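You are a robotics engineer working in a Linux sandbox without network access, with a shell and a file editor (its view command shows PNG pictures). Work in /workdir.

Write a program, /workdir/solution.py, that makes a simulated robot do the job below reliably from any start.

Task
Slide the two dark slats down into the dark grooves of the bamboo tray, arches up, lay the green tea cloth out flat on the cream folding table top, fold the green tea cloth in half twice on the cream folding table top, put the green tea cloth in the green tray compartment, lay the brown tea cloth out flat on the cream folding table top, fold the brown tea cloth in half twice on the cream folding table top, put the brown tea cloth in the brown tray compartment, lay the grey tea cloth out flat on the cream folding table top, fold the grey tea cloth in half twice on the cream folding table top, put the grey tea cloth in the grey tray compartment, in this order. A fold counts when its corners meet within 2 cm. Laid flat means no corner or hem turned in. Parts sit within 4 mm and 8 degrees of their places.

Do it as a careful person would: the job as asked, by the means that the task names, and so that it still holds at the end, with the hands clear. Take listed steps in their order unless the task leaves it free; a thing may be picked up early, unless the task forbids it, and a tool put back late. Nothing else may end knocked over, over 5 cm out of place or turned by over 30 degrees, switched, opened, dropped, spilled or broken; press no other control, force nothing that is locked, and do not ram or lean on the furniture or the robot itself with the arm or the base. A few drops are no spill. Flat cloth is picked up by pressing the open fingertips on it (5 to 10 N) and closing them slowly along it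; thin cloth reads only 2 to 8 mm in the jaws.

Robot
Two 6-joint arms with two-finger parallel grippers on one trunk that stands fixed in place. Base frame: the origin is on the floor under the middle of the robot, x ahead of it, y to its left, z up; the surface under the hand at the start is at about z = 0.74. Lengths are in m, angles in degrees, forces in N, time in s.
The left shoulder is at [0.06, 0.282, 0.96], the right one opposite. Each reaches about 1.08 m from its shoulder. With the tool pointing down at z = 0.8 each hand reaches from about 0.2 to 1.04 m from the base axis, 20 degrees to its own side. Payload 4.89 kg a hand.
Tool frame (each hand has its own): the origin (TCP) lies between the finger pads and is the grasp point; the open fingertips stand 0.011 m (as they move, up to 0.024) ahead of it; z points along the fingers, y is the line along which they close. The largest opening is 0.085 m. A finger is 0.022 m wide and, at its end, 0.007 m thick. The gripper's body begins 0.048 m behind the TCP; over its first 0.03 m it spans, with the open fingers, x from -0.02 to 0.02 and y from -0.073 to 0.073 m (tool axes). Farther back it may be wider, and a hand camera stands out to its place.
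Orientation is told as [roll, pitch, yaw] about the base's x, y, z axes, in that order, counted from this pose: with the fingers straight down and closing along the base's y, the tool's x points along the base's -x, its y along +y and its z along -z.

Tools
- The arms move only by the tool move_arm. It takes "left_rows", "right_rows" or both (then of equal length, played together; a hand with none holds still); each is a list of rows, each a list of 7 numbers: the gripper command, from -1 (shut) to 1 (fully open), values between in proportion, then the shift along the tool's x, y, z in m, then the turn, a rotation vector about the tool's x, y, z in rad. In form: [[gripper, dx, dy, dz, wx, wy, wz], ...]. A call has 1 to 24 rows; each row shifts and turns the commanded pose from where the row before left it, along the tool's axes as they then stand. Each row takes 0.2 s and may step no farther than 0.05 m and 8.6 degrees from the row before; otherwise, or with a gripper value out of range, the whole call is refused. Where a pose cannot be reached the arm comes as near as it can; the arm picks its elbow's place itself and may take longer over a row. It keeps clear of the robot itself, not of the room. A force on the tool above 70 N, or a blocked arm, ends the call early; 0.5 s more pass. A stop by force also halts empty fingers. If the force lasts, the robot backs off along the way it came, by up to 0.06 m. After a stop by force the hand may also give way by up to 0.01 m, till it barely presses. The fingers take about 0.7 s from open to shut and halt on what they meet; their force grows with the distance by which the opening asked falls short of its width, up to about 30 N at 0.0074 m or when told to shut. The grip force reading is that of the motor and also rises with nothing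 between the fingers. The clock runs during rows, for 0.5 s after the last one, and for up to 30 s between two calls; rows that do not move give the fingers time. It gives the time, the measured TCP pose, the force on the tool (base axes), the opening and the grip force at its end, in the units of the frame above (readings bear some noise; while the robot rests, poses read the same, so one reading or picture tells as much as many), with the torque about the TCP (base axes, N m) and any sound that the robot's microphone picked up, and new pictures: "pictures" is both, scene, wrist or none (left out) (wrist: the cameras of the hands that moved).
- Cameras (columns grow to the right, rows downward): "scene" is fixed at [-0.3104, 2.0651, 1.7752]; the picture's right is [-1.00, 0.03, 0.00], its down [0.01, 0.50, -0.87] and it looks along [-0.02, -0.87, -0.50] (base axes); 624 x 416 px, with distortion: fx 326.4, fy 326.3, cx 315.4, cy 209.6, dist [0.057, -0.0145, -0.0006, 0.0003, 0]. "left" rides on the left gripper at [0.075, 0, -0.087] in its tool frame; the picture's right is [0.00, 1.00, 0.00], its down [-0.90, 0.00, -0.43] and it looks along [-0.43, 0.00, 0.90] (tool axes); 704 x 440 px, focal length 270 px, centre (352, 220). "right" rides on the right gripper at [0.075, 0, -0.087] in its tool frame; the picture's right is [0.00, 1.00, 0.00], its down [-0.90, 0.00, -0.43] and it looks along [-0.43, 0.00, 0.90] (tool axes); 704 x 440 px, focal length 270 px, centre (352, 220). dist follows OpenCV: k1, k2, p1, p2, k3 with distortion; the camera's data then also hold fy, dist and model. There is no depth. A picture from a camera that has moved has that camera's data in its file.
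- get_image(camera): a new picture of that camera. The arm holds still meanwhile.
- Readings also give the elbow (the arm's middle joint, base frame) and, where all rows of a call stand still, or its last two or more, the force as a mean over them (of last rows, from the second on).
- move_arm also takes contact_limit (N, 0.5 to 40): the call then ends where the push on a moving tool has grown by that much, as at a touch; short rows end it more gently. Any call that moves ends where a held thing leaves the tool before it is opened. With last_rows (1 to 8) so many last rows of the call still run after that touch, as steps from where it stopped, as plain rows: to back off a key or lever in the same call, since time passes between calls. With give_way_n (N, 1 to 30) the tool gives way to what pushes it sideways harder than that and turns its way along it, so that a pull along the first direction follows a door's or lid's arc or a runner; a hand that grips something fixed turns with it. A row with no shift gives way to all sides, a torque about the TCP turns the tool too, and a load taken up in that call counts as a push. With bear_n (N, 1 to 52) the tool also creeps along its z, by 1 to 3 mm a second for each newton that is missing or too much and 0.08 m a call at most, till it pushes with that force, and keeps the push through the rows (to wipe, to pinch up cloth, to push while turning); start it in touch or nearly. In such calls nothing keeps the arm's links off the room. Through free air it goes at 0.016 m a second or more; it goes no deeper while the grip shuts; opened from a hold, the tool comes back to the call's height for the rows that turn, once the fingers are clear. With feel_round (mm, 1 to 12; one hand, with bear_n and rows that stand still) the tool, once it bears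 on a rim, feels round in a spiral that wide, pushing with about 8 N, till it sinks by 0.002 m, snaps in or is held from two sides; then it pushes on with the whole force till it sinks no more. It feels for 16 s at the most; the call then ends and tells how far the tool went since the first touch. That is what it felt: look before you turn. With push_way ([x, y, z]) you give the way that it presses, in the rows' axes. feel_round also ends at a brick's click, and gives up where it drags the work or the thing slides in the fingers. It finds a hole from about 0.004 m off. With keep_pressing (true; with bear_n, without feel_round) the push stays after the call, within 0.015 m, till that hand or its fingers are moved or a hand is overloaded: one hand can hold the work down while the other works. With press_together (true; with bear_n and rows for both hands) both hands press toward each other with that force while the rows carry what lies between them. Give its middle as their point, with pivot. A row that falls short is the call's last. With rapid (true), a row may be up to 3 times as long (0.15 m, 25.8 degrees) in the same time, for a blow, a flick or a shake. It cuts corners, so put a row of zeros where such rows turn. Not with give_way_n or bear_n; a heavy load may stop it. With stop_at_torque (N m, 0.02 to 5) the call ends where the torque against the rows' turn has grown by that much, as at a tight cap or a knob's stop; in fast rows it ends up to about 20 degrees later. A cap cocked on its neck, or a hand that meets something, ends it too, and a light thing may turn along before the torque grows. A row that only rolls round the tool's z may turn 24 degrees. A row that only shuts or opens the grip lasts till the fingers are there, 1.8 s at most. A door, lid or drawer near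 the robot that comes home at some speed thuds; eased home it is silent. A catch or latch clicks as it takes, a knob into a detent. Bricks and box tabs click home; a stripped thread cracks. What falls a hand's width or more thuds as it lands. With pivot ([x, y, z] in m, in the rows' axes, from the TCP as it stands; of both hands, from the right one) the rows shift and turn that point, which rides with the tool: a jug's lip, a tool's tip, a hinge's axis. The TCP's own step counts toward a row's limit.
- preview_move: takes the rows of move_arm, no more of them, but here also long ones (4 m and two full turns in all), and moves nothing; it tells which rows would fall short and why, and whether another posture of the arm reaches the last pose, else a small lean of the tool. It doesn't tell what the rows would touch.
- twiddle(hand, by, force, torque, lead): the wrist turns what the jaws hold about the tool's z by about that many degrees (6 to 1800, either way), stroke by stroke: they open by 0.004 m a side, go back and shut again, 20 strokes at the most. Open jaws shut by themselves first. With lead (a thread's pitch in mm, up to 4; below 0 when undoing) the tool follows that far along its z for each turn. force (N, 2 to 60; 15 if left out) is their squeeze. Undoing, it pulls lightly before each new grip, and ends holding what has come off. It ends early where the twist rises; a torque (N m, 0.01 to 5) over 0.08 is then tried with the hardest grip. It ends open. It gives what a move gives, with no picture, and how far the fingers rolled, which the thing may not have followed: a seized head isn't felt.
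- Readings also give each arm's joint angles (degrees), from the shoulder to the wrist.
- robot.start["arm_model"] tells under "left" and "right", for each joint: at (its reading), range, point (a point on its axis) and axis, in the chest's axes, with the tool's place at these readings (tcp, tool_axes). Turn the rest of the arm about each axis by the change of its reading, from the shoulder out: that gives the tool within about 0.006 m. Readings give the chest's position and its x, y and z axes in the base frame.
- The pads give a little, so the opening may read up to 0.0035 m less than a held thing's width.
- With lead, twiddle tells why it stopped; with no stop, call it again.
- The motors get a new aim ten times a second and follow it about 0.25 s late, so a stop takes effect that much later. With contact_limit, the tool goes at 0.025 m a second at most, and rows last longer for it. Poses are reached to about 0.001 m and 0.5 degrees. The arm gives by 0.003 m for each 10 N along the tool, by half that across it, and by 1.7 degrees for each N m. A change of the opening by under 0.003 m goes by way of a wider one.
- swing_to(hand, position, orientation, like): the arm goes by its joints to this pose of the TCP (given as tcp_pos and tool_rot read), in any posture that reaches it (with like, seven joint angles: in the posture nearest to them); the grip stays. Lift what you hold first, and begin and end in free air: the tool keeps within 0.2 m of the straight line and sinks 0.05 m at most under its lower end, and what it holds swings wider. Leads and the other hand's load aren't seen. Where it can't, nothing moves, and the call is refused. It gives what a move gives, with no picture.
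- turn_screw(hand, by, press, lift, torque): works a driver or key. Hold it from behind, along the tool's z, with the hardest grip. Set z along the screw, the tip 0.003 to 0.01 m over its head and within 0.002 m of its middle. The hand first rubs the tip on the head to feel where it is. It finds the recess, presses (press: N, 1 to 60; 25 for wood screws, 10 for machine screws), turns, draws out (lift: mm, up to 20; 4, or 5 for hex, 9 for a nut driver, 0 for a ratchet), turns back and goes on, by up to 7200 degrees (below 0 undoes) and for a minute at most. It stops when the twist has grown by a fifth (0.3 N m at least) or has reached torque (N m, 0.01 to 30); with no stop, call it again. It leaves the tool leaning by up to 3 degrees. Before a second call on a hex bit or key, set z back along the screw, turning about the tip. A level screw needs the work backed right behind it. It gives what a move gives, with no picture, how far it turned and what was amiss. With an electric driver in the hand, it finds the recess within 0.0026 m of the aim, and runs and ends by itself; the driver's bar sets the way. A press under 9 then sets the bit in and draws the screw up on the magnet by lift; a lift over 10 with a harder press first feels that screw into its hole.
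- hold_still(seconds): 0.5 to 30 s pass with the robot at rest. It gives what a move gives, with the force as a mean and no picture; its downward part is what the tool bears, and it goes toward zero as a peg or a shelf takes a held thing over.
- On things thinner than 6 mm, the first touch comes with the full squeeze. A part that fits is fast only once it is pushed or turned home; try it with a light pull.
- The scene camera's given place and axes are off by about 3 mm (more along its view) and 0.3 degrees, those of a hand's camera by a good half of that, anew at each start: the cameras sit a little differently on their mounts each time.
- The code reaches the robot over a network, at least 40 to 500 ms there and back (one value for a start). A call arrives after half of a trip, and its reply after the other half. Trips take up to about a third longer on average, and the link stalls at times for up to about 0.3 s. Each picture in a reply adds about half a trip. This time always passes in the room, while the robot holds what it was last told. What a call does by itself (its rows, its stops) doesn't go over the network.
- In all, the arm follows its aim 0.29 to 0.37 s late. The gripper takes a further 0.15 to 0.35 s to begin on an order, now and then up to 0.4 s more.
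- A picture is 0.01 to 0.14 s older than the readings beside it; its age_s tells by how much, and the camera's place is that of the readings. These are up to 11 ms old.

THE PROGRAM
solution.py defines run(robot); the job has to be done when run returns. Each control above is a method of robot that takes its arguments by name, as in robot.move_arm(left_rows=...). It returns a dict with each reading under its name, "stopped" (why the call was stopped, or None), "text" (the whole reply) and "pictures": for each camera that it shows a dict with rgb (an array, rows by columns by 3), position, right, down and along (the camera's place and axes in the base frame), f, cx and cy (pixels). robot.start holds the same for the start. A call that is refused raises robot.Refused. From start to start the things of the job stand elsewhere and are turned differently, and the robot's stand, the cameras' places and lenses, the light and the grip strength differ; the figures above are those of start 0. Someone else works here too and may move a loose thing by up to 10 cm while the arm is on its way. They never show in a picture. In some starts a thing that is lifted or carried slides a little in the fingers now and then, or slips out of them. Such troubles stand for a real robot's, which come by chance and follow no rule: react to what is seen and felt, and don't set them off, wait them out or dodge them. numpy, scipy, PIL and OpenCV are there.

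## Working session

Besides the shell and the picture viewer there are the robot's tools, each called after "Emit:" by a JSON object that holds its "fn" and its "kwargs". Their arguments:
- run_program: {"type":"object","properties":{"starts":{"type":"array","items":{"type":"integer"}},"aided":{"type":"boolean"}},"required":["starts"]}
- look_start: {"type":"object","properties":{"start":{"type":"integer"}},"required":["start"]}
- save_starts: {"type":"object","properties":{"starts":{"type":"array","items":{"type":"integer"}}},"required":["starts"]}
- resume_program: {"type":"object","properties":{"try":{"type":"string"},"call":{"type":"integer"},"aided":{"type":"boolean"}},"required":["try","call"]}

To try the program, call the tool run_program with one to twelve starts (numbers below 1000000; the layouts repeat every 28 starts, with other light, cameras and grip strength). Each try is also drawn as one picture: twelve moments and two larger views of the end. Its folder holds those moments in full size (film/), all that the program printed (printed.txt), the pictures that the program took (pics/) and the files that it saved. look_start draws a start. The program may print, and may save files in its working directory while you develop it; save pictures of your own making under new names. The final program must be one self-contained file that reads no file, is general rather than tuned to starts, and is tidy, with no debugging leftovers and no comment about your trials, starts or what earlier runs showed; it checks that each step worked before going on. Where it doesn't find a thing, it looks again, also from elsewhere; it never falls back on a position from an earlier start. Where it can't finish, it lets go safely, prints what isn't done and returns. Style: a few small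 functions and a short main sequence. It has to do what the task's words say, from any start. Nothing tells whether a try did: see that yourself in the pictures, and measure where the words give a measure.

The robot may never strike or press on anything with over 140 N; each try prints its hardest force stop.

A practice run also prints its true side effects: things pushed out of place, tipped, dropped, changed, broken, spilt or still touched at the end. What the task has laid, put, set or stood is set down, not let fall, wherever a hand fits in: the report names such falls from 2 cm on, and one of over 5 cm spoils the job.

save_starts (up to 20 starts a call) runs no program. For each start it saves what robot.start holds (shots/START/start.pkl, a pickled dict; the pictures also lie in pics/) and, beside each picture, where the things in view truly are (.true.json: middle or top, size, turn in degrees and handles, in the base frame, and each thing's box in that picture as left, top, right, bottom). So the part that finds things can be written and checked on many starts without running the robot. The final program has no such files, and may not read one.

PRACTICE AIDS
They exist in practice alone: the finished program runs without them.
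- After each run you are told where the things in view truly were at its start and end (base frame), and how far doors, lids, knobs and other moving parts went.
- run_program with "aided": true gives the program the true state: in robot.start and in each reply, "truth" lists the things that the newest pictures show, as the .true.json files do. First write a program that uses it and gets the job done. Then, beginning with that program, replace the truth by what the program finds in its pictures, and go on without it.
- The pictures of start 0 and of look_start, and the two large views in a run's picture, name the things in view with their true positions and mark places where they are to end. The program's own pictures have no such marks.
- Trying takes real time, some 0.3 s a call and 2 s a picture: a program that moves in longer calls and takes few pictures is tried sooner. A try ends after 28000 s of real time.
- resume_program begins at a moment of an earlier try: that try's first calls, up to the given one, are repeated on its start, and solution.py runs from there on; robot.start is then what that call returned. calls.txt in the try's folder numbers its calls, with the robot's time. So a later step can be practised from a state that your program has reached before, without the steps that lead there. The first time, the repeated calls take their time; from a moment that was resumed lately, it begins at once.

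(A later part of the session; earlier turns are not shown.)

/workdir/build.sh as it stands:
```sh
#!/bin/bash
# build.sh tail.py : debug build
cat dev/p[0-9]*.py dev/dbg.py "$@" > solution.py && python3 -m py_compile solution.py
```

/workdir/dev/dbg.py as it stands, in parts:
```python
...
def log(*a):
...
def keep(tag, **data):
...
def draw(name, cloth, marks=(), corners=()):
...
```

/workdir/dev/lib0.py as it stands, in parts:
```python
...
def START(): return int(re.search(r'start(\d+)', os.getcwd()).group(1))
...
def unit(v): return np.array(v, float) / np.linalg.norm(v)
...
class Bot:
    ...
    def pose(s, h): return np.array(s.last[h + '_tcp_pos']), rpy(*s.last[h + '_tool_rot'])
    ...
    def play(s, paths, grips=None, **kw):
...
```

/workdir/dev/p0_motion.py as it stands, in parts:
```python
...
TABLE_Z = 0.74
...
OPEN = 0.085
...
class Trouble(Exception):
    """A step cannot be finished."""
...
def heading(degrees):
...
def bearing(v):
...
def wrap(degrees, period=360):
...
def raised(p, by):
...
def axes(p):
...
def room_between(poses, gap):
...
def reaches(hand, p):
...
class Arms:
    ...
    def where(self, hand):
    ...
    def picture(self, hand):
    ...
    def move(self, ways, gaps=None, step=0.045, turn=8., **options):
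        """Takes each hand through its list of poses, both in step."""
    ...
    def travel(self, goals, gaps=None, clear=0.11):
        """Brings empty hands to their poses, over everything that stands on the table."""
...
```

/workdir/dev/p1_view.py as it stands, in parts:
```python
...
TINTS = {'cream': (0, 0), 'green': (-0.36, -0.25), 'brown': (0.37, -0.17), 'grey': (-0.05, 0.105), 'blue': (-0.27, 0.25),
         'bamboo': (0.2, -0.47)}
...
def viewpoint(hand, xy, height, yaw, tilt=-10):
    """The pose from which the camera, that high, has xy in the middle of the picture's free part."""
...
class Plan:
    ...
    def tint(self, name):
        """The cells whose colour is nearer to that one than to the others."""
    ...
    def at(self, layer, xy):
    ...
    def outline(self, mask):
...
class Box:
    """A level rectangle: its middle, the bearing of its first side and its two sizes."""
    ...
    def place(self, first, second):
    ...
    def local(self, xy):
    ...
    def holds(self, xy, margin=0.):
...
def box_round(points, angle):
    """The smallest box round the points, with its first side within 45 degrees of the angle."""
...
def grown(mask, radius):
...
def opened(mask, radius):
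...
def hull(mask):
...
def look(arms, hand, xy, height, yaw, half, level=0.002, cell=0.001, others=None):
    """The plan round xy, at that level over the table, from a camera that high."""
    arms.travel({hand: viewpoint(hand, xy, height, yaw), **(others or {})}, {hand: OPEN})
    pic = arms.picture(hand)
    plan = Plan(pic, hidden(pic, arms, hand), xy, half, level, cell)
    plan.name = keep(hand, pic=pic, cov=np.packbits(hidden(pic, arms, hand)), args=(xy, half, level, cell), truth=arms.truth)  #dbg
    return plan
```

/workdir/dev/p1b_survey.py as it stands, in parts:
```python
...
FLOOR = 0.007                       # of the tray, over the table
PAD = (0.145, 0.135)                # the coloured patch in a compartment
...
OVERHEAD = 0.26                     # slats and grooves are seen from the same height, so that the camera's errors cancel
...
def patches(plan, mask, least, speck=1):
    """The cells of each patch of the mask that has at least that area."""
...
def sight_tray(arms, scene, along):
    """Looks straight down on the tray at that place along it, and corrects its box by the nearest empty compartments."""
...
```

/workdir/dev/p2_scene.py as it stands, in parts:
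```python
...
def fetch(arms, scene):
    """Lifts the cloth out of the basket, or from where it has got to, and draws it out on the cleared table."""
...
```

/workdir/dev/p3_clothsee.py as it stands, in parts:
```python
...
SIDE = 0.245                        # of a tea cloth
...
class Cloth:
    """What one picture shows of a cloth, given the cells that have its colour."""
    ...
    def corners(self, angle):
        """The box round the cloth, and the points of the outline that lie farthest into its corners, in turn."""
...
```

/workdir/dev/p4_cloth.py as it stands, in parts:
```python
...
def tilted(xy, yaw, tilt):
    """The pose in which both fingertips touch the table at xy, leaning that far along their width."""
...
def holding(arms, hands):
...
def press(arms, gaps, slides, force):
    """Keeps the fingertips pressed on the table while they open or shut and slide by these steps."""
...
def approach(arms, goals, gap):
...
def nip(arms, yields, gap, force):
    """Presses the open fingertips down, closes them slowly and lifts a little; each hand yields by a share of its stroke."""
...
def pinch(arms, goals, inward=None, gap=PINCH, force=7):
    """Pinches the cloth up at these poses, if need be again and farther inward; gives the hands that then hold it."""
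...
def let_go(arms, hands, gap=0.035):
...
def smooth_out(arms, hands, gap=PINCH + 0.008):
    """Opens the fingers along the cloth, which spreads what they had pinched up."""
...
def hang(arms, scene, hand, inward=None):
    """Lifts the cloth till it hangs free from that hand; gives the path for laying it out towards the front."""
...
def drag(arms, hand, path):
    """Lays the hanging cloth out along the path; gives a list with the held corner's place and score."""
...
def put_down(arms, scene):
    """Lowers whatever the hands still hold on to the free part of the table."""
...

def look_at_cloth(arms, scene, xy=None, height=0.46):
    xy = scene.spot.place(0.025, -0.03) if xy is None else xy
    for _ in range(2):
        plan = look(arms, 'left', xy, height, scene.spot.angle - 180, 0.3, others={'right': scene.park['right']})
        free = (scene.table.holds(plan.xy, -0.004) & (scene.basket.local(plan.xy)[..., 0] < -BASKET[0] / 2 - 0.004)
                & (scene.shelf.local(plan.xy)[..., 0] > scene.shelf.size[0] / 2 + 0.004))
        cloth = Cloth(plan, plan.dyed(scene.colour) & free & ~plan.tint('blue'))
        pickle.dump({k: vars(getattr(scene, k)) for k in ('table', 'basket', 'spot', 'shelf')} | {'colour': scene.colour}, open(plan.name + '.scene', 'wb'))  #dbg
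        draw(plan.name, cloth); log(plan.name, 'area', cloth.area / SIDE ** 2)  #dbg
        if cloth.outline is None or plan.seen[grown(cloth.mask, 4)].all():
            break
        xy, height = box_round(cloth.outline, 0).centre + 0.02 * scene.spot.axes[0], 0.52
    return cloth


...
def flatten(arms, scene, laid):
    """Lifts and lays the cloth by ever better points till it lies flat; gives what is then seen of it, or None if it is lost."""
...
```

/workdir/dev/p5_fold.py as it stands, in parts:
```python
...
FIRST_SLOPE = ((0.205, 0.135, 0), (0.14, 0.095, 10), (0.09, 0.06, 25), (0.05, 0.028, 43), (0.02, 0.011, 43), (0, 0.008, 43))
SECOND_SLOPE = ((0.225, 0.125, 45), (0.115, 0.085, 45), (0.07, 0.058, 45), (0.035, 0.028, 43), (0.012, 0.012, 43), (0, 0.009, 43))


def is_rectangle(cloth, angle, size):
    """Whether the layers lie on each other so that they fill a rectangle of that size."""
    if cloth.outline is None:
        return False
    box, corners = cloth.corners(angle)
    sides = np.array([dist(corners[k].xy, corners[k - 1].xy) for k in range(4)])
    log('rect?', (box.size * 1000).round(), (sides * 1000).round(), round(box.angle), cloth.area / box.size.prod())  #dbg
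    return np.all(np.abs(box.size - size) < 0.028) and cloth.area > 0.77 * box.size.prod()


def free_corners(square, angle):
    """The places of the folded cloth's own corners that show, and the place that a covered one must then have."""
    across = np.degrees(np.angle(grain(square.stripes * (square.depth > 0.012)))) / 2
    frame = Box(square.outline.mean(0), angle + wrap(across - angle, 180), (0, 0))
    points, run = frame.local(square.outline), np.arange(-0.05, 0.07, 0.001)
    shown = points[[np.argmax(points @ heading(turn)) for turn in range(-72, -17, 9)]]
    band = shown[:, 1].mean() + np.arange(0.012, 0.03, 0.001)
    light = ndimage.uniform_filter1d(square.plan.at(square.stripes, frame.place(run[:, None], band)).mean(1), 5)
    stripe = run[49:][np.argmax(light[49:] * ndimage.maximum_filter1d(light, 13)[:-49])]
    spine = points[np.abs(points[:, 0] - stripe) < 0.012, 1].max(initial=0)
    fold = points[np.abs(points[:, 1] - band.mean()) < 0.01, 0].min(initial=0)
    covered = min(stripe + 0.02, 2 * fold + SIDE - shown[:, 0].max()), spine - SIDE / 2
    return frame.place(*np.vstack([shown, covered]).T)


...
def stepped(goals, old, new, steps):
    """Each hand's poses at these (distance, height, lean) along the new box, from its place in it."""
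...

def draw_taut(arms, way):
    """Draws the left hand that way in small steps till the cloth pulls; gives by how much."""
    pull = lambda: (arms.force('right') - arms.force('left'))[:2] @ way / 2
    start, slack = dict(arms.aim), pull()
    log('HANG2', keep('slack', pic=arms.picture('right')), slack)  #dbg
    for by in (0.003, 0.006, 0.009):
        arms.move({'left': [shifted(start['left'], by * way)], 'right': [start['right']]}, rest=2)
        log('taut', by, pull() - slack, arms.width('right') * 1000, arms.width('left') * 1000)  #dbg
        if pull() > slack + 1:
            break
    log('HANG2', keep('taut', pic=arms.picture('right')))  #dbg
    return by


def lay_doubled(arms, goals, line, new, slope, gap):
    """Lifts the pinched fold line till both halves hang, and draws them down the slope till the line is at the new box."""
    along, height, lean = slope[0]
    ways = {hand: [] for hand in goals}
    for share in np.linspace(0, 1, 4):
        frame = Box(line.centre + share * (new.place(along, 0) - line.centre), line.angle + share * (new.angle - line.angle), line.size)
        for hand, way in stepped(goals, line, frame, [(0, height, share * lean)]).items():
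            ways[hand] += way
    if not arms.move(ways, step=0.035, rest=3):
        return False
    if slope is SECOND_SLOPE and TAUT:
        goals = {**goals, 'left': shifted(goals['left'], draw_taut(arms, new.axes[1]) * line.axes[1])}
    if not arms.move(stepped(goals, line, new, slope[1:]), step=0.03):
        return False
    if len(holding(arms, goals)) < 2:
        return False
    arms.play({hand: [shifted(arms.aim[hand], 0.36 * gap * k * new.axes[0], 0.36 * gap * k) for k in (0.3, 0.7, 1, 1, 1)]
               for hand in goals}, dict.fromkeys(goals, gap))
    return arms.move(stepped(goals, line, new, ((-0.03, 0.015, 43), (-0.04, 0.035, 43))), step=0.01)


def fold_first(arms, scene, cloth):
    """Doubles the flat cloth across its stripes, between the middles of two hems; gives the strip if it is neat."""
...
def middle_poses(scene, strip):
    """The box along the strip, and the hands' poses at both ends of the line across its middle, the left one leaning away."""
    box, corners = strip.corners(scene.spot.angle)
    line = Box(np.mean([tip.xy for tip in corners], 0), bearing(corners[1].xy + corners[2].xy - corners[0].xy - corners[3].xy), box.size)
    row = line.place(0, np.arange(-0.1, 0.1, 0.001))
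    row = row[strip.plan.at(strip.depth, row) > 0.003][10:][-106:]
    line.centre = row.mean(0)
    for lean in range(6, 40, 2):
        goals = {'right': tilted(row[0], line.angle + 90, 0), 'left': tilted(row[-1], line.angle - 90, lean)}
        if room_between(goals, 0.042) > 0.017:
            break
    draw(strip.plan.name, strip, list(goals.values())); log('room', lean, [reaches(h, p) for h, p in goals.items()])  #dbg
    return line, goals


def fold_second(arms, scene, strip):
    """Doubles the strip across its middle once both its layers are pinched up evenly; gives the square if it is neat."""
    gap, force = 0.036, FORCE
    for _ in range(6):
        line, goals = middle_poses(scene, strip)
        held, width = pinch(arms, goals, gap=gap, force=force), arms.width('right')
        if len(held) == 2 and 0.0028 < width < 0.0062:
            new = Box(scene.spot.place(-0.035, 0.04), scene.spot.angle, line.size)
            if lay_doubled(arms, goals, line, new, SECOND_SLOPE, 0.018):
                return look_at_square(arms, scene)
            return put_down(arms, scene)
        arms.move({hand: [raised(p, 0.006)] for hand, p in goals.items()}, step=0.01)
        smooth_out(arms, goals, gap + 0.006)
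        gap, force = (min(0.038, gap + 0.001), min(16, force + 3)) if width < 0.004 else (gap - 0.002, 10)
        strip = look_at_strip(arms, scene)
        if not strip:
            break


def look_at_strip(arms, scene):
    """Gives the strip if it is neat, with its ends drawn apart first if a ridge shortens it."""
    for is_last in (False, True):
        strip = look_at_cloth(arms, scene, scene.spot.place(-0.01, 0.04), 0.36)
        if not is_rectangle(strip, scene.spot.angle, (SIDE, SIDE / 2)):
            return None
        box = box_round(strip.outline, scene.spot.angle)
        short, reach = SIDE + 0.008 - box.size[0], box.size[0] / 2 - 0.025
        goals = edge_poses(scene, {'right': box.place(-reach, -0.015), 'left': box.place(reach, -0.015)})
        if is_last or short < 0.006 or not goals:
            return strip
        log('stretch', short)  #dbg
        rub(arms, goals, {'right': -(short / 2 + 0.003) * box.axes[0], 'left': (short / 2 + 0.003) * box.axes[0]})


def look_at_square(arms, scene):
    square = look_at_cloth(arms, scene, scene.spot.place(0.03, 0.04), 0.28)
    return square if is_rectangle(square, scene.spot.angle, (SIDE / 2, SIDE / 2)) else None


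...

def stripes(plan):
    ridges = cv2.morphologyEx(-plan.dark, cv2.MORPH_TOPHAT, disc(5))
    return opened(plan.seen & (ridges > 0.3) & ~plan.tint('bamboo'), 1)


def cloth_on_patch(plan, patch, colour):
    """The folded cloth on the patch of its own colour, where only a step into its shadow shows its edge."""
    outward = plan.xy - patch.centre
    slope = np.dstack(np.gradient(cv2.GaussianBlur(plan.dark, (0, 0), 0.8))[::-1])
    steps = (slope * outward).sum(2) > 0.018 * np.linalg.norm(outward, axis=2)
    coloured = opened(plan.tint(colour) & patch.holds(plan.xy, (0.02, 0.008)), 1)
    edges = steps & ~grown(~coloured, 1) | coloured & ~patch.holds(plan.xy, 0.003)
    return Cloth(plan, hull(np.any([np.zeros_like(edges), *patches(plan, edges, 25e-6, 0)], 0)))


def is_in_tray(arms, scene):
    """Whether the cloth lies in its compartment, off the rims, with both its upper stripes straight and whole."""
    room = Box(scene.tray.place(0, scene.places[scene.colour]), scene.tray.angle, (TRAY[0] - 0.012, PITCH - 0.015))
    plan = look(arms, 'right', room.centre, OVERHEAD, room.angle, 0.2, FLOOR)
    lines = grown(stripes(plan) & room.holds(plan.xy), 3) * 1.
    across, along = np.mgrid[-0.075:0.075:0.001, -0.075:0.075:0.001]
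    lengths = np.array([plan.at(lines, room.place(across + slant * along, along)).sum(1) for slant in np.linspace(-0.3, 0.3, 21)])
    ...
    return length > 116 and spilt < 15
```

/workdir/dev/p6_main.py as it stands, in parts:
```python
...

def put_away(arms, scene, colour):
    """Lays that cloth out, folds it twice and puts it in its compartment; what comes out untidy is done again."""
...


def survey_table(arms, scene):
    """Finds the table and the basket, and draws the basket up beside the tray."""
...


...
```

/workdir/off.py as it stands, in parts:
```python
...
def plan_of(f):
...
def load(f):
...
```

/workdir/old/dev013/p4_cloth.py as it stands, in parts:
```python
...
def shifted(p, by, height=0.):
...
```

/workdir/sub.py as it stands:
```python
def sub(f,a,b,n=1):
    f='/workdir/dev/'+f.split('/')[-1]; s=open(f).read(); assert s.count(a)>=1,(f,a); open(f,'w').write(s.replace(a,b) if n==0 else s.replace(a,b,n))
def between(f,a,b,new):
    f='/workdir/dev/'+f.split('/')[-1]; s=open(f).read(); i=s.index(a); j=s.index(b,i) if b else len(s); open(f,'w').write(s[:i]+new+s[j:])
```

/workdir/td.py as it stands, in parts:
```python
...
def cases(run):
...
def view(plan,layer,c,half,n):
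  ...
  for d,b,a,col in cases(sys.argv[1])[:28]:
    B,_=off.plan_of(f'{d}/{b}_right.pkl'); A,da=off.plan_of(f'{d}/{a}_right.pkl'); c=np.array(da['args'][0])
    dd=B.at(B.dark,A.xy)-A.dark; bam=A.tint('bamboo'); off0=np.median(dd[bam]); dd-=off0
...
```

```bash
cd /workdir; ./build.sh dev/e22.py; rm -f v/a.jpg; python3 td.py 027
```

```text
027_start287 k028 green -0.03 [-0.23 -0.08] [-0.34 -0.24] [-0.36 -0.28]
027_start287 k068 brown -0.02 [-0.17 -0.04] [ 0.36 -0.15] [ 0.39 -0.19]
027_start288 k025 green -0.02 [-0.16 -0.07] [-0.35 -0.22] [-0.37 -0.26]
027_start288 k038 brown -0.02 [-0.29 -0.06] [ 0.36 -0.15] [ 0.39 -0.17]
027_start289 k031 green -0.03 [-0.16 -0.08] [-0.34 -0.24] [-0.36 -0.27]
027_start289 k045 brown -0.02 [-0.18 -0.06] [ 0.36 -0.16] [ 0.39 -0.18]
027_start289 k065 grey -0.01 [-0.27 -0.13] [-0.06  0.1 ] [-0.05  0.11]
027_start290 k040 green -0.01 [-0.24 -0.08] [-0.35 -0.25] [-0.37 -0.28]
027_start290 k055 brown -0.01 [-0.35 -0.09] [ 0.36 -0.15] [ 0.39 -0.18]
027_start290 k071 grey -0.29 [-0.23 -0.04] [-0.06  0.1 ] [-0.05  0.11]
027_start291 k031 green -0.0 [-0.21 -0.08] [-0.33 -0.22] [-0.36 -0.25]
027_start291 k043 brown -0.02 [-0.12 -0.05] [ 0.35 -0.14] [ 0.38 -0.18]
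027_start291 k061 grey -0.05 [-0.29 -0.1 ] [-0.05  0.1 ] [-0.05  0.1 ]
027_start292 k046 green -0.02 [-0.47 -0.12] [-0.34 -0.26] [-0.35 -0.28]
027_start292 k064 brown -0.01 [-0.28 -0.07] [ 0.37 -0.16] [ 0.4  -0.19]
027_start293 k029 green -0.02 [-0.25 -0.07] [-0.35 -0.24] [-0.37 -0.27]
027_start293 k044 brown -0.03 [-0.21 -0.04] [ 0.36 -0.15] [ 0.39 -0.18]
027_start293 k067 grey -0.04 [-0.23 -0.12] [-0.05  0.1 ] [-0.05  0.1 ]
027_start294 k027 green -0.02 [-0.19 -0.08] [-0.34 -0.22] [-0.36 -0.26]
027_start294 k042 brown -0.02 [-0.16 -0.05] [ 0.36 -0.15] [ 0.39 -0.18]
027_start295 k028 green -0.02 [-0.14 -0.07] [-0.35 -0.24] [-0.38 -0.27]
027_start295 k042 brown -0.02 [-0.39 -0.05] [ 0.37 -0.16] [ 0.4  -0.19]
027_start295 k056 grey -0.03 [-0.31 -0.12] [-0.06  0.1 ] [-0.06  0.1 ]
027_start296 k062 green -0.01 [-0.14 -0.08] [-0.35 -0.23] [-0.37 -0.27]
027_start297 k052 green -0.02 [-0.3  -0.08] [-0.34 -0.25] [-0.37 -0.28]
027_start297 k064 brown -0.02 [-0.17 -0.06] [ 0.37 -0.17] [ 0.4  -0.19]
027_start298 k033 green -0.02 [-0.12 -0.07] [-0.34 -0.23] [-0.36 -0.27]
027_start298 k050 brown -0.03 [-0.09 -0.04] [ 0.37 -0.16] [ 0.4  -0.19]
```

View /workdir/v/a.jpg

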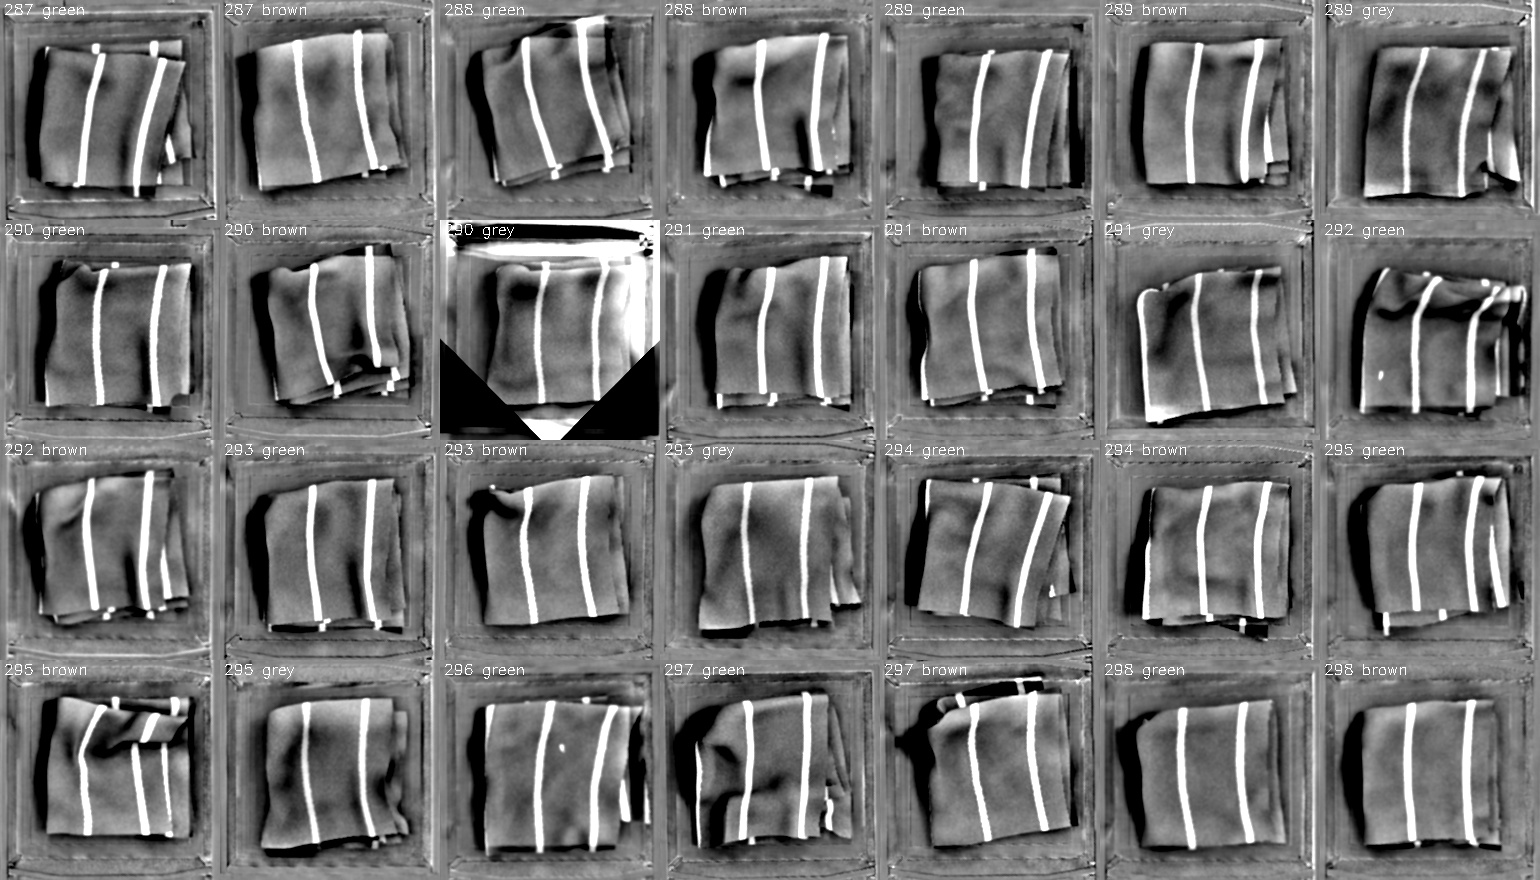

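```bash
cd /workdir; python3 - <<'E'
from sub import *
between('p5_fold.py','def cloth_on_patch','def is_in_tray','''def cloth_on_patch(plan, empty, patch, colour):
    """The folded cloth on the patch of its own colour, where only a step into its shadow shows its edge."""
    change, outward = plan.dark - empty.at(empty.dark, plan.xy), plan.xy - patch.centre
    slope = np.dstack(np.gradient(cv2.GaussianBlur(change, (0, 0), 0.8))[::-1])
    steps = (slope * outward).sum(2) > 0.018 * np.linalg.norm(outward, axis=2)
    bare = grown(empty.at(empty.tint('bamboo') * 1., plan.xy) > 0.5, 2)
    edges = np.where(bare, opened(plan.tint(colour) & (change > 0.5), 1), steps) & patch.holds(plan.xy, (0.02, 0.008))
    return Cloth(plan, hull(np.any([np.zeros_like(edges), *patches(plan, edges, 25e-6, 0)], 0)))


''')
sub('p5_fold.py','def free_corners(square, angle):','def free_corners(square, angle, side):')
sub('p5_fold.py','''    points, run = frame.local(square.outline), np.arange(-0.05''','''    frame.axes[1] *= side
    points, run = frame.local(square.outline), np.arange(-0.05''')
E
./build.sh dev/e22.py
cat > cs.py <<'E'
import sys,re,glob,numpy as np,cv2,off,pickle,os
S=off.S
def before(f):
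    d,k=os.path.dirname(f),os.path.basename(f)[:4]; b=None
    for l in open(d+'/log.txt'):
        if l.startswith(k): return glob.glob(f'{d}/{b}_*.pkl')[0]
        m=re.match(r'(k\d+)_right (tray|empty)',l)
        if m: b=m[1]
def get(name):
    f=glob.glob(f'runs/{name}_*.pkl')[0]
    if os.path.exists(f[:-4]+'.scene'): return off.load(f)[0]
    A,da=off.plan_of(f); c=np.array(da['args'][0]); h=np.median(A.hue[np.linalg.norm(A.xy-c,axis=2)<0.04],0)
    col=min(S.COLOURS,key=lambda k:np.linalg.norm(h-S.TINTS[k])); r=A.pic['right']
    return S.cloth_on_patch(A,off.plan_of(before(f))[0],S.Box(c,45+S.wrap(S.bearing(r)-45,90),S.PAD),col)
def tile(name,n,half=0.095):
    name,*o=name.split(':'); angle,side={'':(45,1),'B':(135,-1),'F':(-45,1),'b':(45,-1)}[''.join(o[:1])]
    cl=get(name); pl=cl.plan; P=S.free_corners(cl,angle,side); c=S.box_round(cl.outline,45).centre; ax=np.array([S.heading(angle),side*S.heading(angle+90)])
    g=np.stack(np.meshgrid(np.linspace(-half,half,n),np.linspace(half,-half,n)),-1); xy=c+g@ax
    im=np.dstack([pl.at(pl.rgb[...,k],xy) for k in (2,1,0)]); m=pl.at(cl.depth,xy)>0.005
    im=np.clip((im*130/np.median(im[m].max(1))-130)*1.6+140,0,255).astype(np.uint8).copy()
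    px=lambda p:(int(round((((p-c)@ax[0])/half+1)*(n-1)/2)),int(round((1-((p-c)@ax[1])/half)*(n-1)/2)))
    for p in cl.outline[::6]: cv2.circle(im,px(p),0,(0,255,255),1)
    for p in P[:-1]: cv2.circle(im,px(p),3,(0,0,255),1)
    cv2.circle(im,px(P[-1]),3,(255,0,0),1)
    s=np.linalg.norm(P[:,None]-P,axis=2).max()*1000
    cv2.putText(im,f'{name[9:]} {" ".join(o)} {s:.0f}',(3,14),0,0.5,(0,0,0),2); return im,s
def sheet(names,cols,n):
    ims=[tile(a,n)[0] for a in names]
    while len(ims)%cols: ims.append(ims[0]*0)
    cv2.imwrite('v/a.jpg',np.vstack([np.hstack(ims[i:i+cols]) for i in range(0,len(ims),cols)]))
if __name__=='__main__': sheet(sys.argv[3:],int(sys.argv[1]),int(sys.argv[2]))
E
rm -f v/a.jpg; python3 - <<'E'
import td,cs
cs.sheet([f'{d[5:]}/{a}' for d,b,a,c in td.cases('027')],7,220)
E
```

```text
(no output)
```

View /workdir/v/a.jpg

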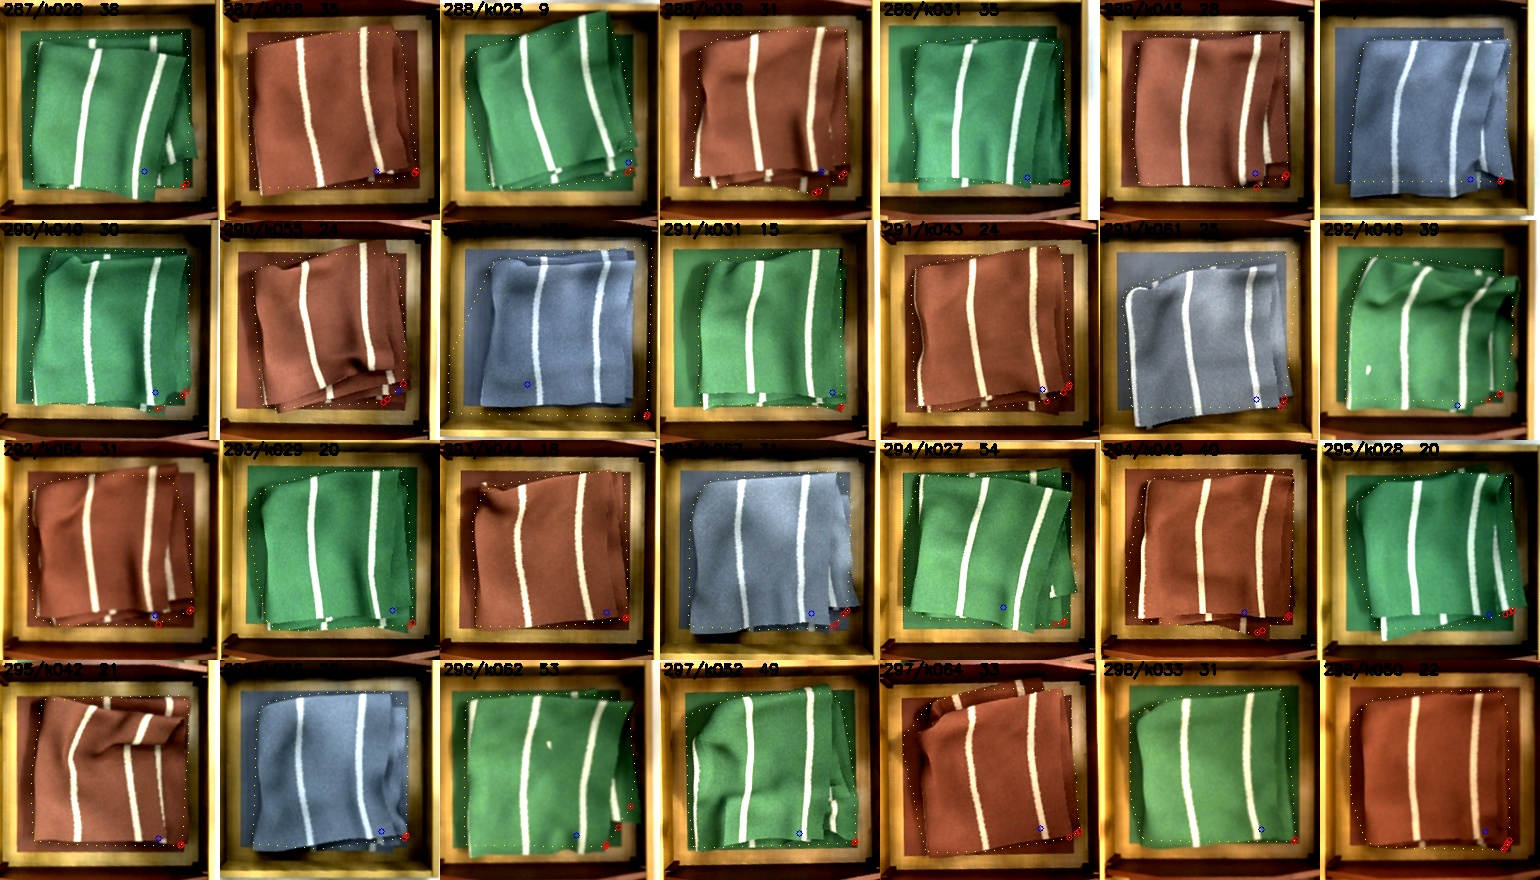

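```bash
cd /workdir; cat > tt.py <<'E'
import td,cs,off,numpy as np,cv2,pickle,os
from scipy import ndimage
S=off.S
from solution import *
C=[]
for d,b,a,c in td.cases('027'):
    if d[-3:]+c in('290grey','291grey'): continue
    A,da=off.plan_of(f'{d}/{a}_right.pkl'); B,_=off.plan_of(f'{d}/{b}_right.pkl'); C.append((A,B,S.Box(da['args'][0],45+S.wrap(S.bearing(A.pic['right'])-45,90),S.PAD),c,d[-3:]))
def f(plan, empty, patch, colour):
    before, outward = empty.at(empty.dark, plan.xy), plan.xy - patch.centre
    slope = lambda dark: np.sum(np.dstack(np.gradient(cv2.GaussianBlur(dark, (0, 0), 0.8))[::-1]) * outward, 2) / np.linalg.norm(outward, axis=2).clip(1e-3)
    steps = slope(plan.dark - before) > 0.018 + 0.25 * ndimage.maximum_filter(np.abs(slope(before)), 7)
    beyond = opened(np.linalg.norm(plan.hue - TINTS[colour], axis=2) < 0.13, 1) & (empty.at(empty.tint('bamboo') * 1., plan.xy) > 0.99)
    edges = (steps & patch.holds(plan.xy,0.002) | beyond) & patch.holds(plan.xy, (0.02, 0.008))
    return steps,beyond,hull(np.any([np.zeros_like(edges), *patches(plan, edges, 25e-6, 0)], 0))
ims=[]
for A,B,P,c,n in C[:24]:
    s,b,h=f(A,B,P,c); im=A.rgb*130/np.median(A.rgb[P.holds(A.xy)].max(1)); im=np.clip((im-130)*1.5+150,0,255)
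    im[s]=(255,255,0); im[b]=(255,0,255); im[grown(h,1)&~h]=(0,255,255)
    ims.append(np.dstack([td.view(A,im[...,k],P.centre,0.095,256) for k in (2,1,0)]).astype(np.uint8))
cv2.imwrite('v/a.jpg',np.vstack([np.hstack(ims[i:i+6]) for i in range(0,24,6)]))
E
rm -f v/a.jpg; python3 tt.py
```

```text
(no output)
```

View /workdir/v/a.jpg

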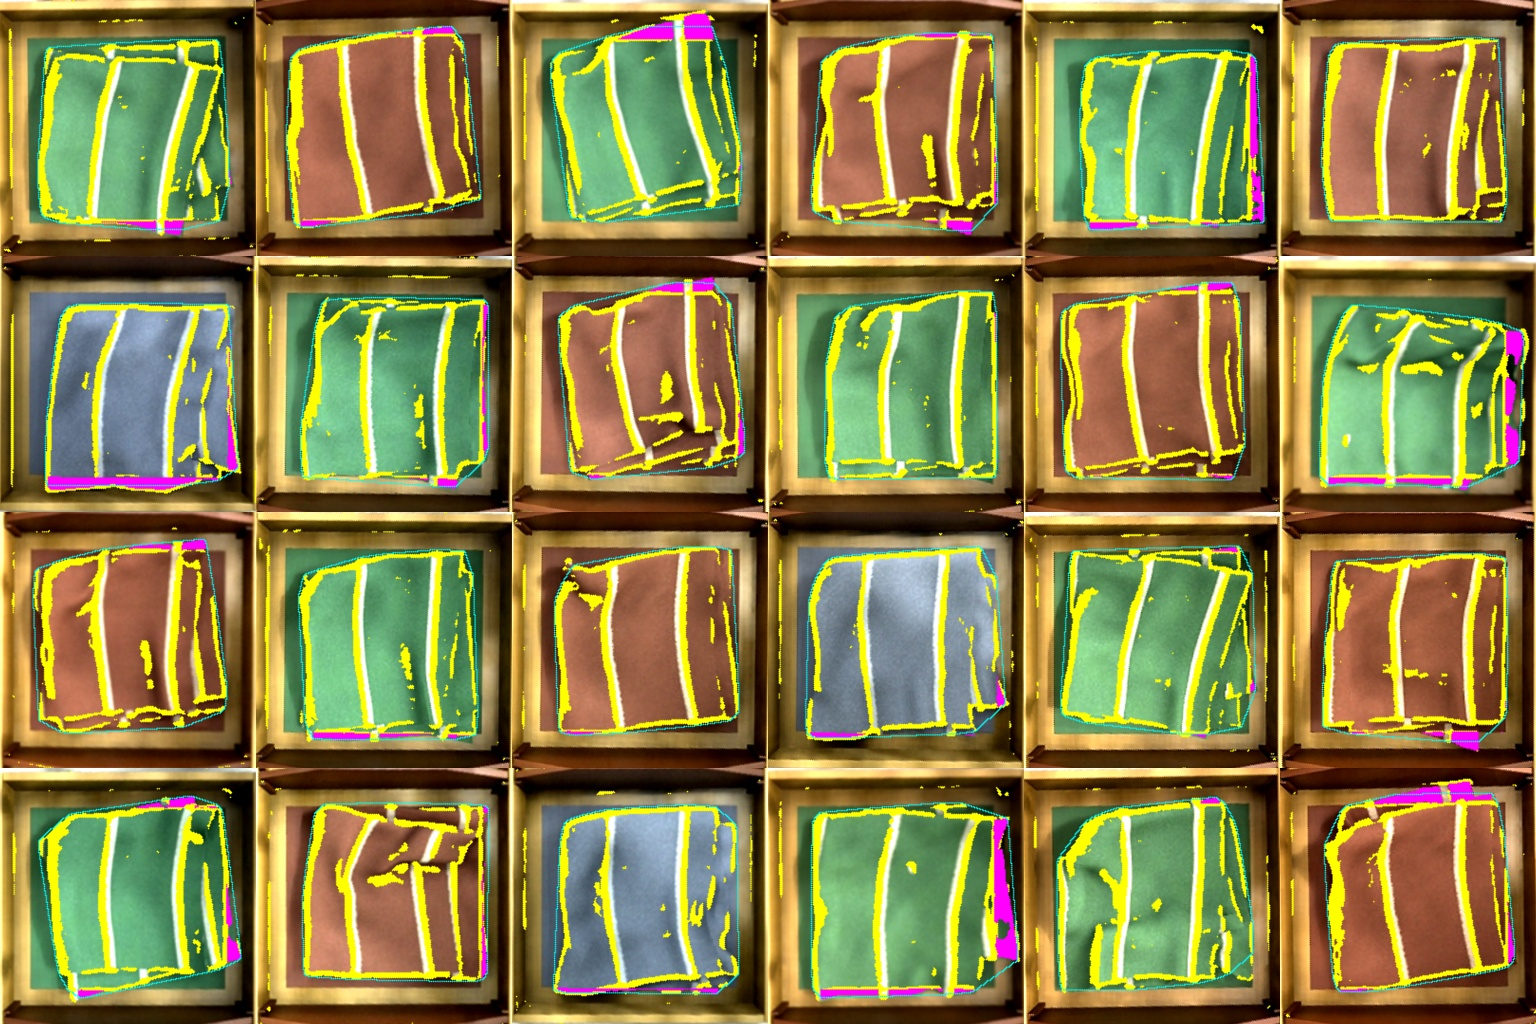

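```bash
cd /workdir; python3 - <<'E'
from sub import *
f='p5_fold.py'
between(f,'def cloth_on_patch','def is_in_tray','''def cloth_on_patch(plan, empty, patch, colour):
    """The folded cloth on the patch of its own colour, where only a step into its shadow shows its edge."""
    outward = (plan.xy - patch.centre) / np.linalg.norm(plan.xy - patch.centre, axis=2, keepdims=True).clip(1e-3)
    now, before = ((np.dstack(np.gradient(cv2.GaussianBlur(dark, (0, 0), 0.8))[::-1]) * outward).sum(2)
                   for dark in (plan.dark, empty.at(empty.dark, plan.xy)))
    steps = (now - before > 0.018 + 0.25 * ndimage.maximum_filter(np.abs(before), 7)) & patch.holds(plan.xy, 0.002)
    bamboo = (empty.at(empty.tint('bamboo') * 1., plan.xy) > 0.99) & patch.holds(plan.xy, (0.02, 0.008))
    edges = steps | bamboo & opened(np.linalg.norm(plan.hue - TINTS[colour], axis=2) < 0.13, 1)
    return Cloth(plan, hull(np.any([np.zeros_like(edges), *patches(plan, edges, 25e-6, 0)], 0)))


''')
between(f,'SECOND_SLOPE = ','\n\ndef is_rectangle','''SLOPES = {'B': ((0.195, 0.135, 0), (0.195, 0.03, 0), (0.15, 0.03, 20), (0.1, 0.025, 35), (0.03, 0.015, 43), (0, 0.009, 43)),
          'C': ((0.195, 0.135, 0), (0.195, 0.055, 0), (0.15, 0.055, 5), (0.1, 0.05, 25), (0.03, 0.018, 43), (0, 0.009, 43)),
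          'F': ((0.205, 0.135, 0), (0.14, 0.1, 5), (0.09, 0.065, 22), (0.045, 0.03, 43), (0.015, 0.012, 43), (0, 0.009, 43))}
FOLD, CARRY = 'B', 'L'
def HAND(): return 1 if FOLD == 'F' else -1
''')
between(f,'def draw_taut','def lay_doubled','')
between(f,'def lay_doubled','    if not arms.move(stepped(goals, line, new, slope[1:])','''def lay_doubled(arms, goals, line, new, slope, gap, stretch=0.):
    """Lifts the pinched fold line till both halves hang, and draws them down the slope till the line is at the new box."""
    along, height, lean = slope[0]
    goals, ways = {**goals, 'left': shifted(goals['left'], stretch * unit(goals['left'][:2] - line.centre))}, {hand: [] for hand in goals}
    for share in np.linspace(0, 1, 7):
        frame = Box(line.centre + share * (new.place(along, 0) - line.centre), line.angle + share * (new.angle - line.angle), line.size)
        for hand, way in stepped(goals, line, frame, [(0, height, 0)]).items():
            ways[hand] += way
    if not arms.move(ways, step=0.035, rest=3):
        return False
    if stretch: log('HANG2', keep('hang', pic=arms.picture('right')))  #dbg
''')
sub(f,'''    for lean in range(6, 40, 2):
        goals = {'right': tilted(row[0], line.angle + 90, 0), 'left': tilted(row[-1], line.angle - 90, lean)}
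        if room_between(goals, 0.042) > 0.017:
            break
    draw(strip.plan.name, strip, list(goals.values())); log('room', lean, [reaches(h, p) for h, p in goals.items()])  #dbg
''','''    goals = {'right': tilted(row[0], line.angle + 90, LEANS[0]), 'left': tilted(row[-1], line.angle - 90, LEANS[1])}
    draw(strip.plan.name, strip, list(goals.values())); log('room', room_between(goals, 0.042), [reaches(h, p) for h, p in goals.items()])  #dbg
''')
sub(f,"FOLD, CARRY = 'B', 'L'","FOLD, CARRY, LEANS = 'B', 'L', (3, 15)")
between(f,'def fold_second','def look_at_strip','''def fold_second(arms, scene, strip):
    """Doubles the strip across its middle once both its layers are pinched up evenly; gives the square if it is one."""
    gap = 0.037
    for _ in range(6):
        line, goals = middle_poses(scene, strip)
        held, width = pinch(arms, goals, gap=gap, force=10), arms.width('right')
        if len(held) == 2 and 0.0028 < width < 0.0062:
            new = Box(scene.spot.place(-0.06, 0.09), scene.spot.angle - 90, line.size)
            if FOLD != 'F':
                line, new = Box(line.centre, line.angle + 180, line.size), Box(scene.spot.place(-0.06, 0.045), scene.spot.angle + 90, line.size)
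            if lay_doubled(arms, goals, line, new, SLOPES[FOLD], 0.018, 0.003):
                return look_at_square(arms, scene, 'left', new.place(SIDE / 4, 0), new.angle)
            put_down(arms, scene)
            break
        arms.move({hand: [raised(p, 0.006)] for hand, p in goals.items()}, step=0.01)
        smooth_out(arms, goals, gap + 0.006)
        gap = min(0.039, gap + 0.001) if width < 0.004 else gap - 0.002
        strip = look_at_strip(arms, scene)
        if not strip:
            break


''')
between(f,'def look_at_square','def stripes(plan)','''def measured(square, angle):
    """Notes the square's box, whose first side runs from the last fold to the hems, and how far apart its corners lie."""
    if is_rectangle(square, angle, (SIDE / 2, SIDE / 2)):
        square.box, corners = box_round(square.outline, angle), free_corners(square, angle, HAND())
        square.corner, square.spread = corners.mean(0), np.linalg.norm(corners[:, None] - corners, axis=2).max()
        log(square.plan.name, 'SPREAD', round(angle), HAND(), round(square.spread * 1000))  #dbg
        return square


def look_at_square(arms, scene, hand, xy, angle):
    return measured(look_at_cloth(arms, scene, xy, 0.28, hand), angle)


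def open_out(arms, scene, square):
    """Lifts the folded cloth by its uppermost corner and draws it out on the table again; gives what drag gives."""
    box, tray = square.box, scene.tray
    xy = square.corner - np.sign(box.local(square.corner)) * (0.024, 0.015) @ box.axes
    if tray.holds(xy):
        patch = compartment(scene)
        xy, box = patch.place(*np.clip(patch.local(xy), -0.05, 0.05)), patch
    arms.travel({'left': scene.park['left']})
    goal = pose(xy, 0.004 + FLOOR * tray.holds(xy), box.angle + 90 * HAND())
    draw(square.plan.name, square, [goal]); log('OPENOUT')  #dbg
    if pinch(arms, {'right': goal}, gap=0.03, force=5):
        return drag(arms, 'right', hang(arms, scene, 'right', bearing(square.box.centre - square.corner)))
    return None if tray.holds(xy) else []


def slide_square(arms, scene, square):
    """Slides the square under two fingertips till its last fold faces its compartment; gives what is then seen of it."""
    start = pose(square.box.centre, -0.003, square.box.angle)
    approach(arms, {'right': start}, 0.07)
    press(arms, 0.07, {'right': np.zeros((8, 2))}, 4)
    start = arms.aim['right']
    end = pose(compartment(scene).place(0.21, 0), start[2] - TABLE_Z, scene.tray.angle)
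    arms.play({'right': np.linspace(start, end, 25)[1:]}, bear_n=4)
    return look_at_square(arms, scene, 'right', end[:2], scene.tray.angle)


def take_folded(arms, scene, square):
    """Pins the folded cloth with one finger and scoops up its last fold with the other; True if all layers are held."""
    gap = 0.033
    for tries in range(6):
        box = square.box
        row = box.place(np.arange(-0.1, 0.1, 0.001), 0)
        edge = row[square.plan.at(square.depth, row) > 0.0005][0]
        goal = pose(edge + (gap / 2 - 0.004) * box.axes[0], 0.003, box.angle + 90 * HAND(), 5 * box.axes[0])
        draw(square.plan.name, square, [goal]); log('scoop', gap)  #dbg
        approach(arms, {'right': goal}, gap)
        nip(arms, {'right': 0.5 * box.axes[0]}, gap, 8)
        width = arms.width('right')
        if 0.0027 < width < (0.0055 if tries < 3 else 0.008):
            return CARRY == 'L' or arms.move({'right': [raised(arms.aim['right'], 0.135)]}, step=0.025)
        low = raised(arms.aim['right'], -0.018)
        arms.move({'right': [low]}, step=0.01)
        arms.play({'right': [shifted(low, -share * gap / 2 * box.axes[0]) for share in (0, 0, 0.25, 0.5, 0.75, 1)]},
                  {'right': gap * np.array([0.25, 0.5, 0.75, 1, 1, 1])})
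        gap += 0.003 if width < 0.004 else -0.004
        square = look_at_square(arms, scene, 'right', box.centre, box.angle)
        if not square:
            break
    return False


def put_in_tray(arms, scene):
    """Draws the hanging square over the tray's rim into its compartment, with the fingers trailing."""
    tray, along = scene.tray, scene.places[scene.colour] - 0.004
    first = ((0.16, 0.03, 8), (0.125, 0.052, 15), (0.09, 0.066, 20), (0.03, 0.06, 20)) if CARRY == 'L' else \\
        ((0.135, 0.155, 0), (0.125, 0.135, 0), (0.08, 0.11, 7), (0.025, 0.07, 13))
    path = [pose(tray.place(across, along), height, tray.angle + 90 * HAND(), lean * tray.axes[0]) for across, height, lean in
            (*first, (-0.02, 0.038, 20), (-0.037, 0.024, 20), (-0.035, 0.016, 20))]
    if arms.move({'right': path[:1]}, step=0.02, turn=6, rest=4) and arms.move({'right': path}, step=0.02) and holding(arms, ['right']):
        let_go(arms, ['right'], 0.018)
        arms.move({'right': [shifted(path[-1], -0.015 * tray.axes[0], 0.02)]}, step=0.01)
    put_down(arms, scene)


''')
s=open('dev/'+f).read()
s=s[:s.index('def is_in_tray')]+'''def compartment(scene):
    return Box(scene.tray.place(0, scene.places[scene.colour]), scene.tray.angle, PAD)


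def look_in_tray(arms, scene):
    return look(arms, 'right', compartment(scene).centre, OVERHEAD, scene.tray.angle, 0.2, FLOOR)


def lies_smooth(scene, plan):
    """Whether the cloth lies in its compartment, off the rims, with both its upper stripes straight and whole."""
    patch = compartment(scene)
    lines = grown(stripes(plan) & patch.holds(plan.xy, (0.0125, 0.0075)), 3) * 1.
    across, along = np.mgrid[-0.075:0.075:0.001, -0.075:0.075:0.001]
    lengths = np.array([plan.at(lines, patch.place(across + slant * along, along)).sum(1) for slant in np.linspace(-0.3, 0.3, 21)])
    length = np.minimum(lengths[:, :-52], ndimage.maximum_filter(lengths, (7, 17))[:, 52:]).max()
    spilt = plan.at(plan.tint(scene.colour) * 1., patch.place(np.array([[-0.092], [0.092]]), along[0])).sum()
    log(plan.name, 'intray', length, spilt)  #dbg
    return length > 116 and spilt < 15
'''
open('dev/'+f,'w').write(s)
f='p4_cloth.py'
sub(f,'''def look_at_cloth(arms, scene, xy=None, height=0.46):''','''def look_at_cloth(arms, scene, xy=None, height=0.46, hand='left'):''')
sub(f,'''        plan = look(arms, 'left', xy, height, scene.spot.angle - 180, 0.3, others={'right': scene.park['right']})
        free =''','''        plan = look(arms, hand, xy, height, scene.park[hand][3], 0.3, others=scene.park)
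        free =''')
sub('p1_view.py',"arms.travel({hand: viewpoint(hand, xy, height, yaw), **(others or {})}, {hand: OPEN})","arms.travel({**(others or {}), hand: viewpoint(hand, xy, height, yaw)}, {hand: OPEN})")
f='p6_main.py'
between(f,'def put_away','def survey_table','''def fold_and_store(arms, scene, cloth, limit):
    """Folds the flat cloth twice and puts it in its compartment; gives whether it lies well there, else how it is laid out anew."""
    strip = fold_first(arms, scene, cloth)
    square = strip and fold_second(arms, scene, strip)
    log('FOLDED', bool(strip), bool(square), arms.reply['time_s'])  #dbg
    if not square or square.spread > limit[0]:
        return False, open_out(arms, scene, square) if square else []
    arms.travel({'left': scene.park['left']})
    with suppress(Trouble):
        sight_tray(arms, scene, scene.places[scene.colour])
    empty = look_in_tray(arms, scene)
    log(empty.name, 'empty')  #dbg
    square = slide_square(arms, scene, square) if CARRY == 'L' else square
    if not (square and take_folded(arms, scene, square)):
        return False, put_down(arms, scene)
    put_in_tray(arms, scene)
    plan = look_in_tray(arms, scene)
    square = measured(cloth_on_patch(plan, empty, compartment(scene), scene.colour), scene.tray.angle)
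    if lies_smooth(scene, plan) and square and square.spread < limit[1] or limit[1] > 0.5:
        log('PLACED', arms.reply['time_s'])  #dbg
        return True, None
    return False, square and open_out(arms, scene, square)


def put_away(arms, scene, colour):
    """Lays that cloth out, folds it twice and puts it in its compartment; what comes out untidy is done again."""
    scene.colour, scene.is_new = colour, True
    laid = None
    for attempt in range(12):
        cloth = flatten(arms, scene, fetch(arms, scene) if laid is None else laid)
        log('FLAT', arms.reply['time_s'])  #dbg
        is_done, laid = fold_and_store(arms, scene, cloth, limits(scene, attempt)) if cloth else (False, None)
        if is_done:
            return
    raise Trouble(f'the {colour} cloth does not come out neatly folded')


def limits(scene, attempt):
    return 0.03, 1


''')
E
cat > dev/e23.py <<'E'

ORDER = list(range(299, 311))
_run = run
def run(robot):
    global is_flat, check_time, limits, put_away
    n = ORDER.index(START()) if START() in ORDER else 1
    log(time.ctime()); t0 = time.time(); late = lambda m: time.time() - t0 > m * 60
    def check_time(arms):
        if late(52): raise Trouble('cap')
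    flat, away, count = is_flat, put_away, [0]
    is_flat = lambda cloth, angle, slack: flat(cloth, angle, min(1, 0.5 + 2 * slack))
    def limits(scene, attempt):
        global FOLD, CARRY, LEANS
        k = count[0]; count[0] += 1
        FOLD, CARRY = 'BCF'[(n + k) % 3], 'LH'[(n // 3 + k) % 2]
        LEANS = (4, 18) if FOLD == 'F' else (3, 15)
        log('VARIANT', FOLD, CARRY)
        if attempt or scene.colour != 'green': return 1, 1
        return (0.02, 1) if n % 2 else (1, 0.02)
    def put_away(arms, scene, colour):
        if not late(46): away(arms, scene, colour)
    _run(robot)
    log(time.ctime())
E
./build.sh dev/e23.py; sed -n 1,60p fake.py; grep -n "tray" runs/027_start290/log.txt | tail -5; ls runs/027_start290 | tail -22
```

```text
"""kinematic stand-in for the robot: checks row limits and code paths offline"""
import pickle,json,sys,os,numpy as np
from scipy.spatial.transform import Rotation as Rot
R0=np.diag([-1.,1,-1])
class Fake:
    class Refused(Exception): pass
    def __init__(s,st,pic=None):
        s.start=pickle.load(open(f'/workdir/shots/{st}/start.pkl','rb')); s.r=dict(s.start); s.pic=pic
        T={}
        for c in ['scene','left','right']:
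            for x in json.load(open(f'/workdir/shots/{st}/pics/000_{c}.true.json'))['things']: T[(x['name'],tuple(x.get('centre',x.get('top'))))]=x
        s.start['truth']=list(T.values())
    def move_arm(s,**k):
        r=dict(s.r)
        for h in('left','right'):
            rows=k.get(h+'_rows')
            if not rows: continue
            assert len(rows)<=24
            p=np.array(r[h+'_tcp_pos']); R=Rot.from_euler('xyz',r[h+'_tool_rot'],degrees=True).as_matrix()@R0
            f=3 if k.get('rapid') else 1
            for w in rows:
                assert np.linalg.norm(w[1:4])<=0.05*f and np.degrees(np.linalg.norm(w[4:]))<=8.6*f and abs(w[0])<=1,w
                p=p+R@w[1:4]; R=R@Rot.from_rotvec(w[4:]).as_matrix()
            r[h+'_tcp_pos']=list(p); r[h+'_tool_rot']=list(Rot.from_matrix(R@R0).as_euler('xyz',degrees=True)); r[h+'_width']=max(0.002,(w[0]+1)*0.0425)
            n=len(rows)
        r['time_s']+=0.2*n+0.9; r['stopped']=None; s.r=r; return r
    def get_image(s,camera):
        import cv2
        p=np.array(s.r[camera+'_tcp_pos']); R=Rot.from_euler('xyz',s.r[camera+'_tool_rot'],degrees=True).as_matrix()@R0
        pic=dict(position=p+R@[0.075,0,-0.087],right=R@[0,1,0],down=R@[-0.903,0,-0.43],along=R@[-0.43,0,0.903],f=270.5,cx=352,cy=220)
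        pic['rgb']=s.pic(pic); return {'pictures':{camera:pic}}
348:k038_right tray 2 [ 632.957 -222.021] 44.263
365:k040_right intray 129.539 0.0
478:k052_right tray 2 [ 634.182 -222.391] 44.328
508:k055_right intray 125.79 0.0
642:k071_right intray 134.45 0.0
k061_left.scene
k062_left.jpg
k062_left.pkl
k062_left.scene
k063_left.jpg
k063_left.pkl
k063_left.scene
k064_left.jpg
k064_left.pkl
k064_left.scene
k065_right.pkl
k066_right.pkl
k067_right.pkl
k068_right.pkl
k069_right.pkl
k070_hang.pkl
k071_right.pkl
k072_left.pkl
k073_left.pkl
log.txt
printed.txt
solution.py
```

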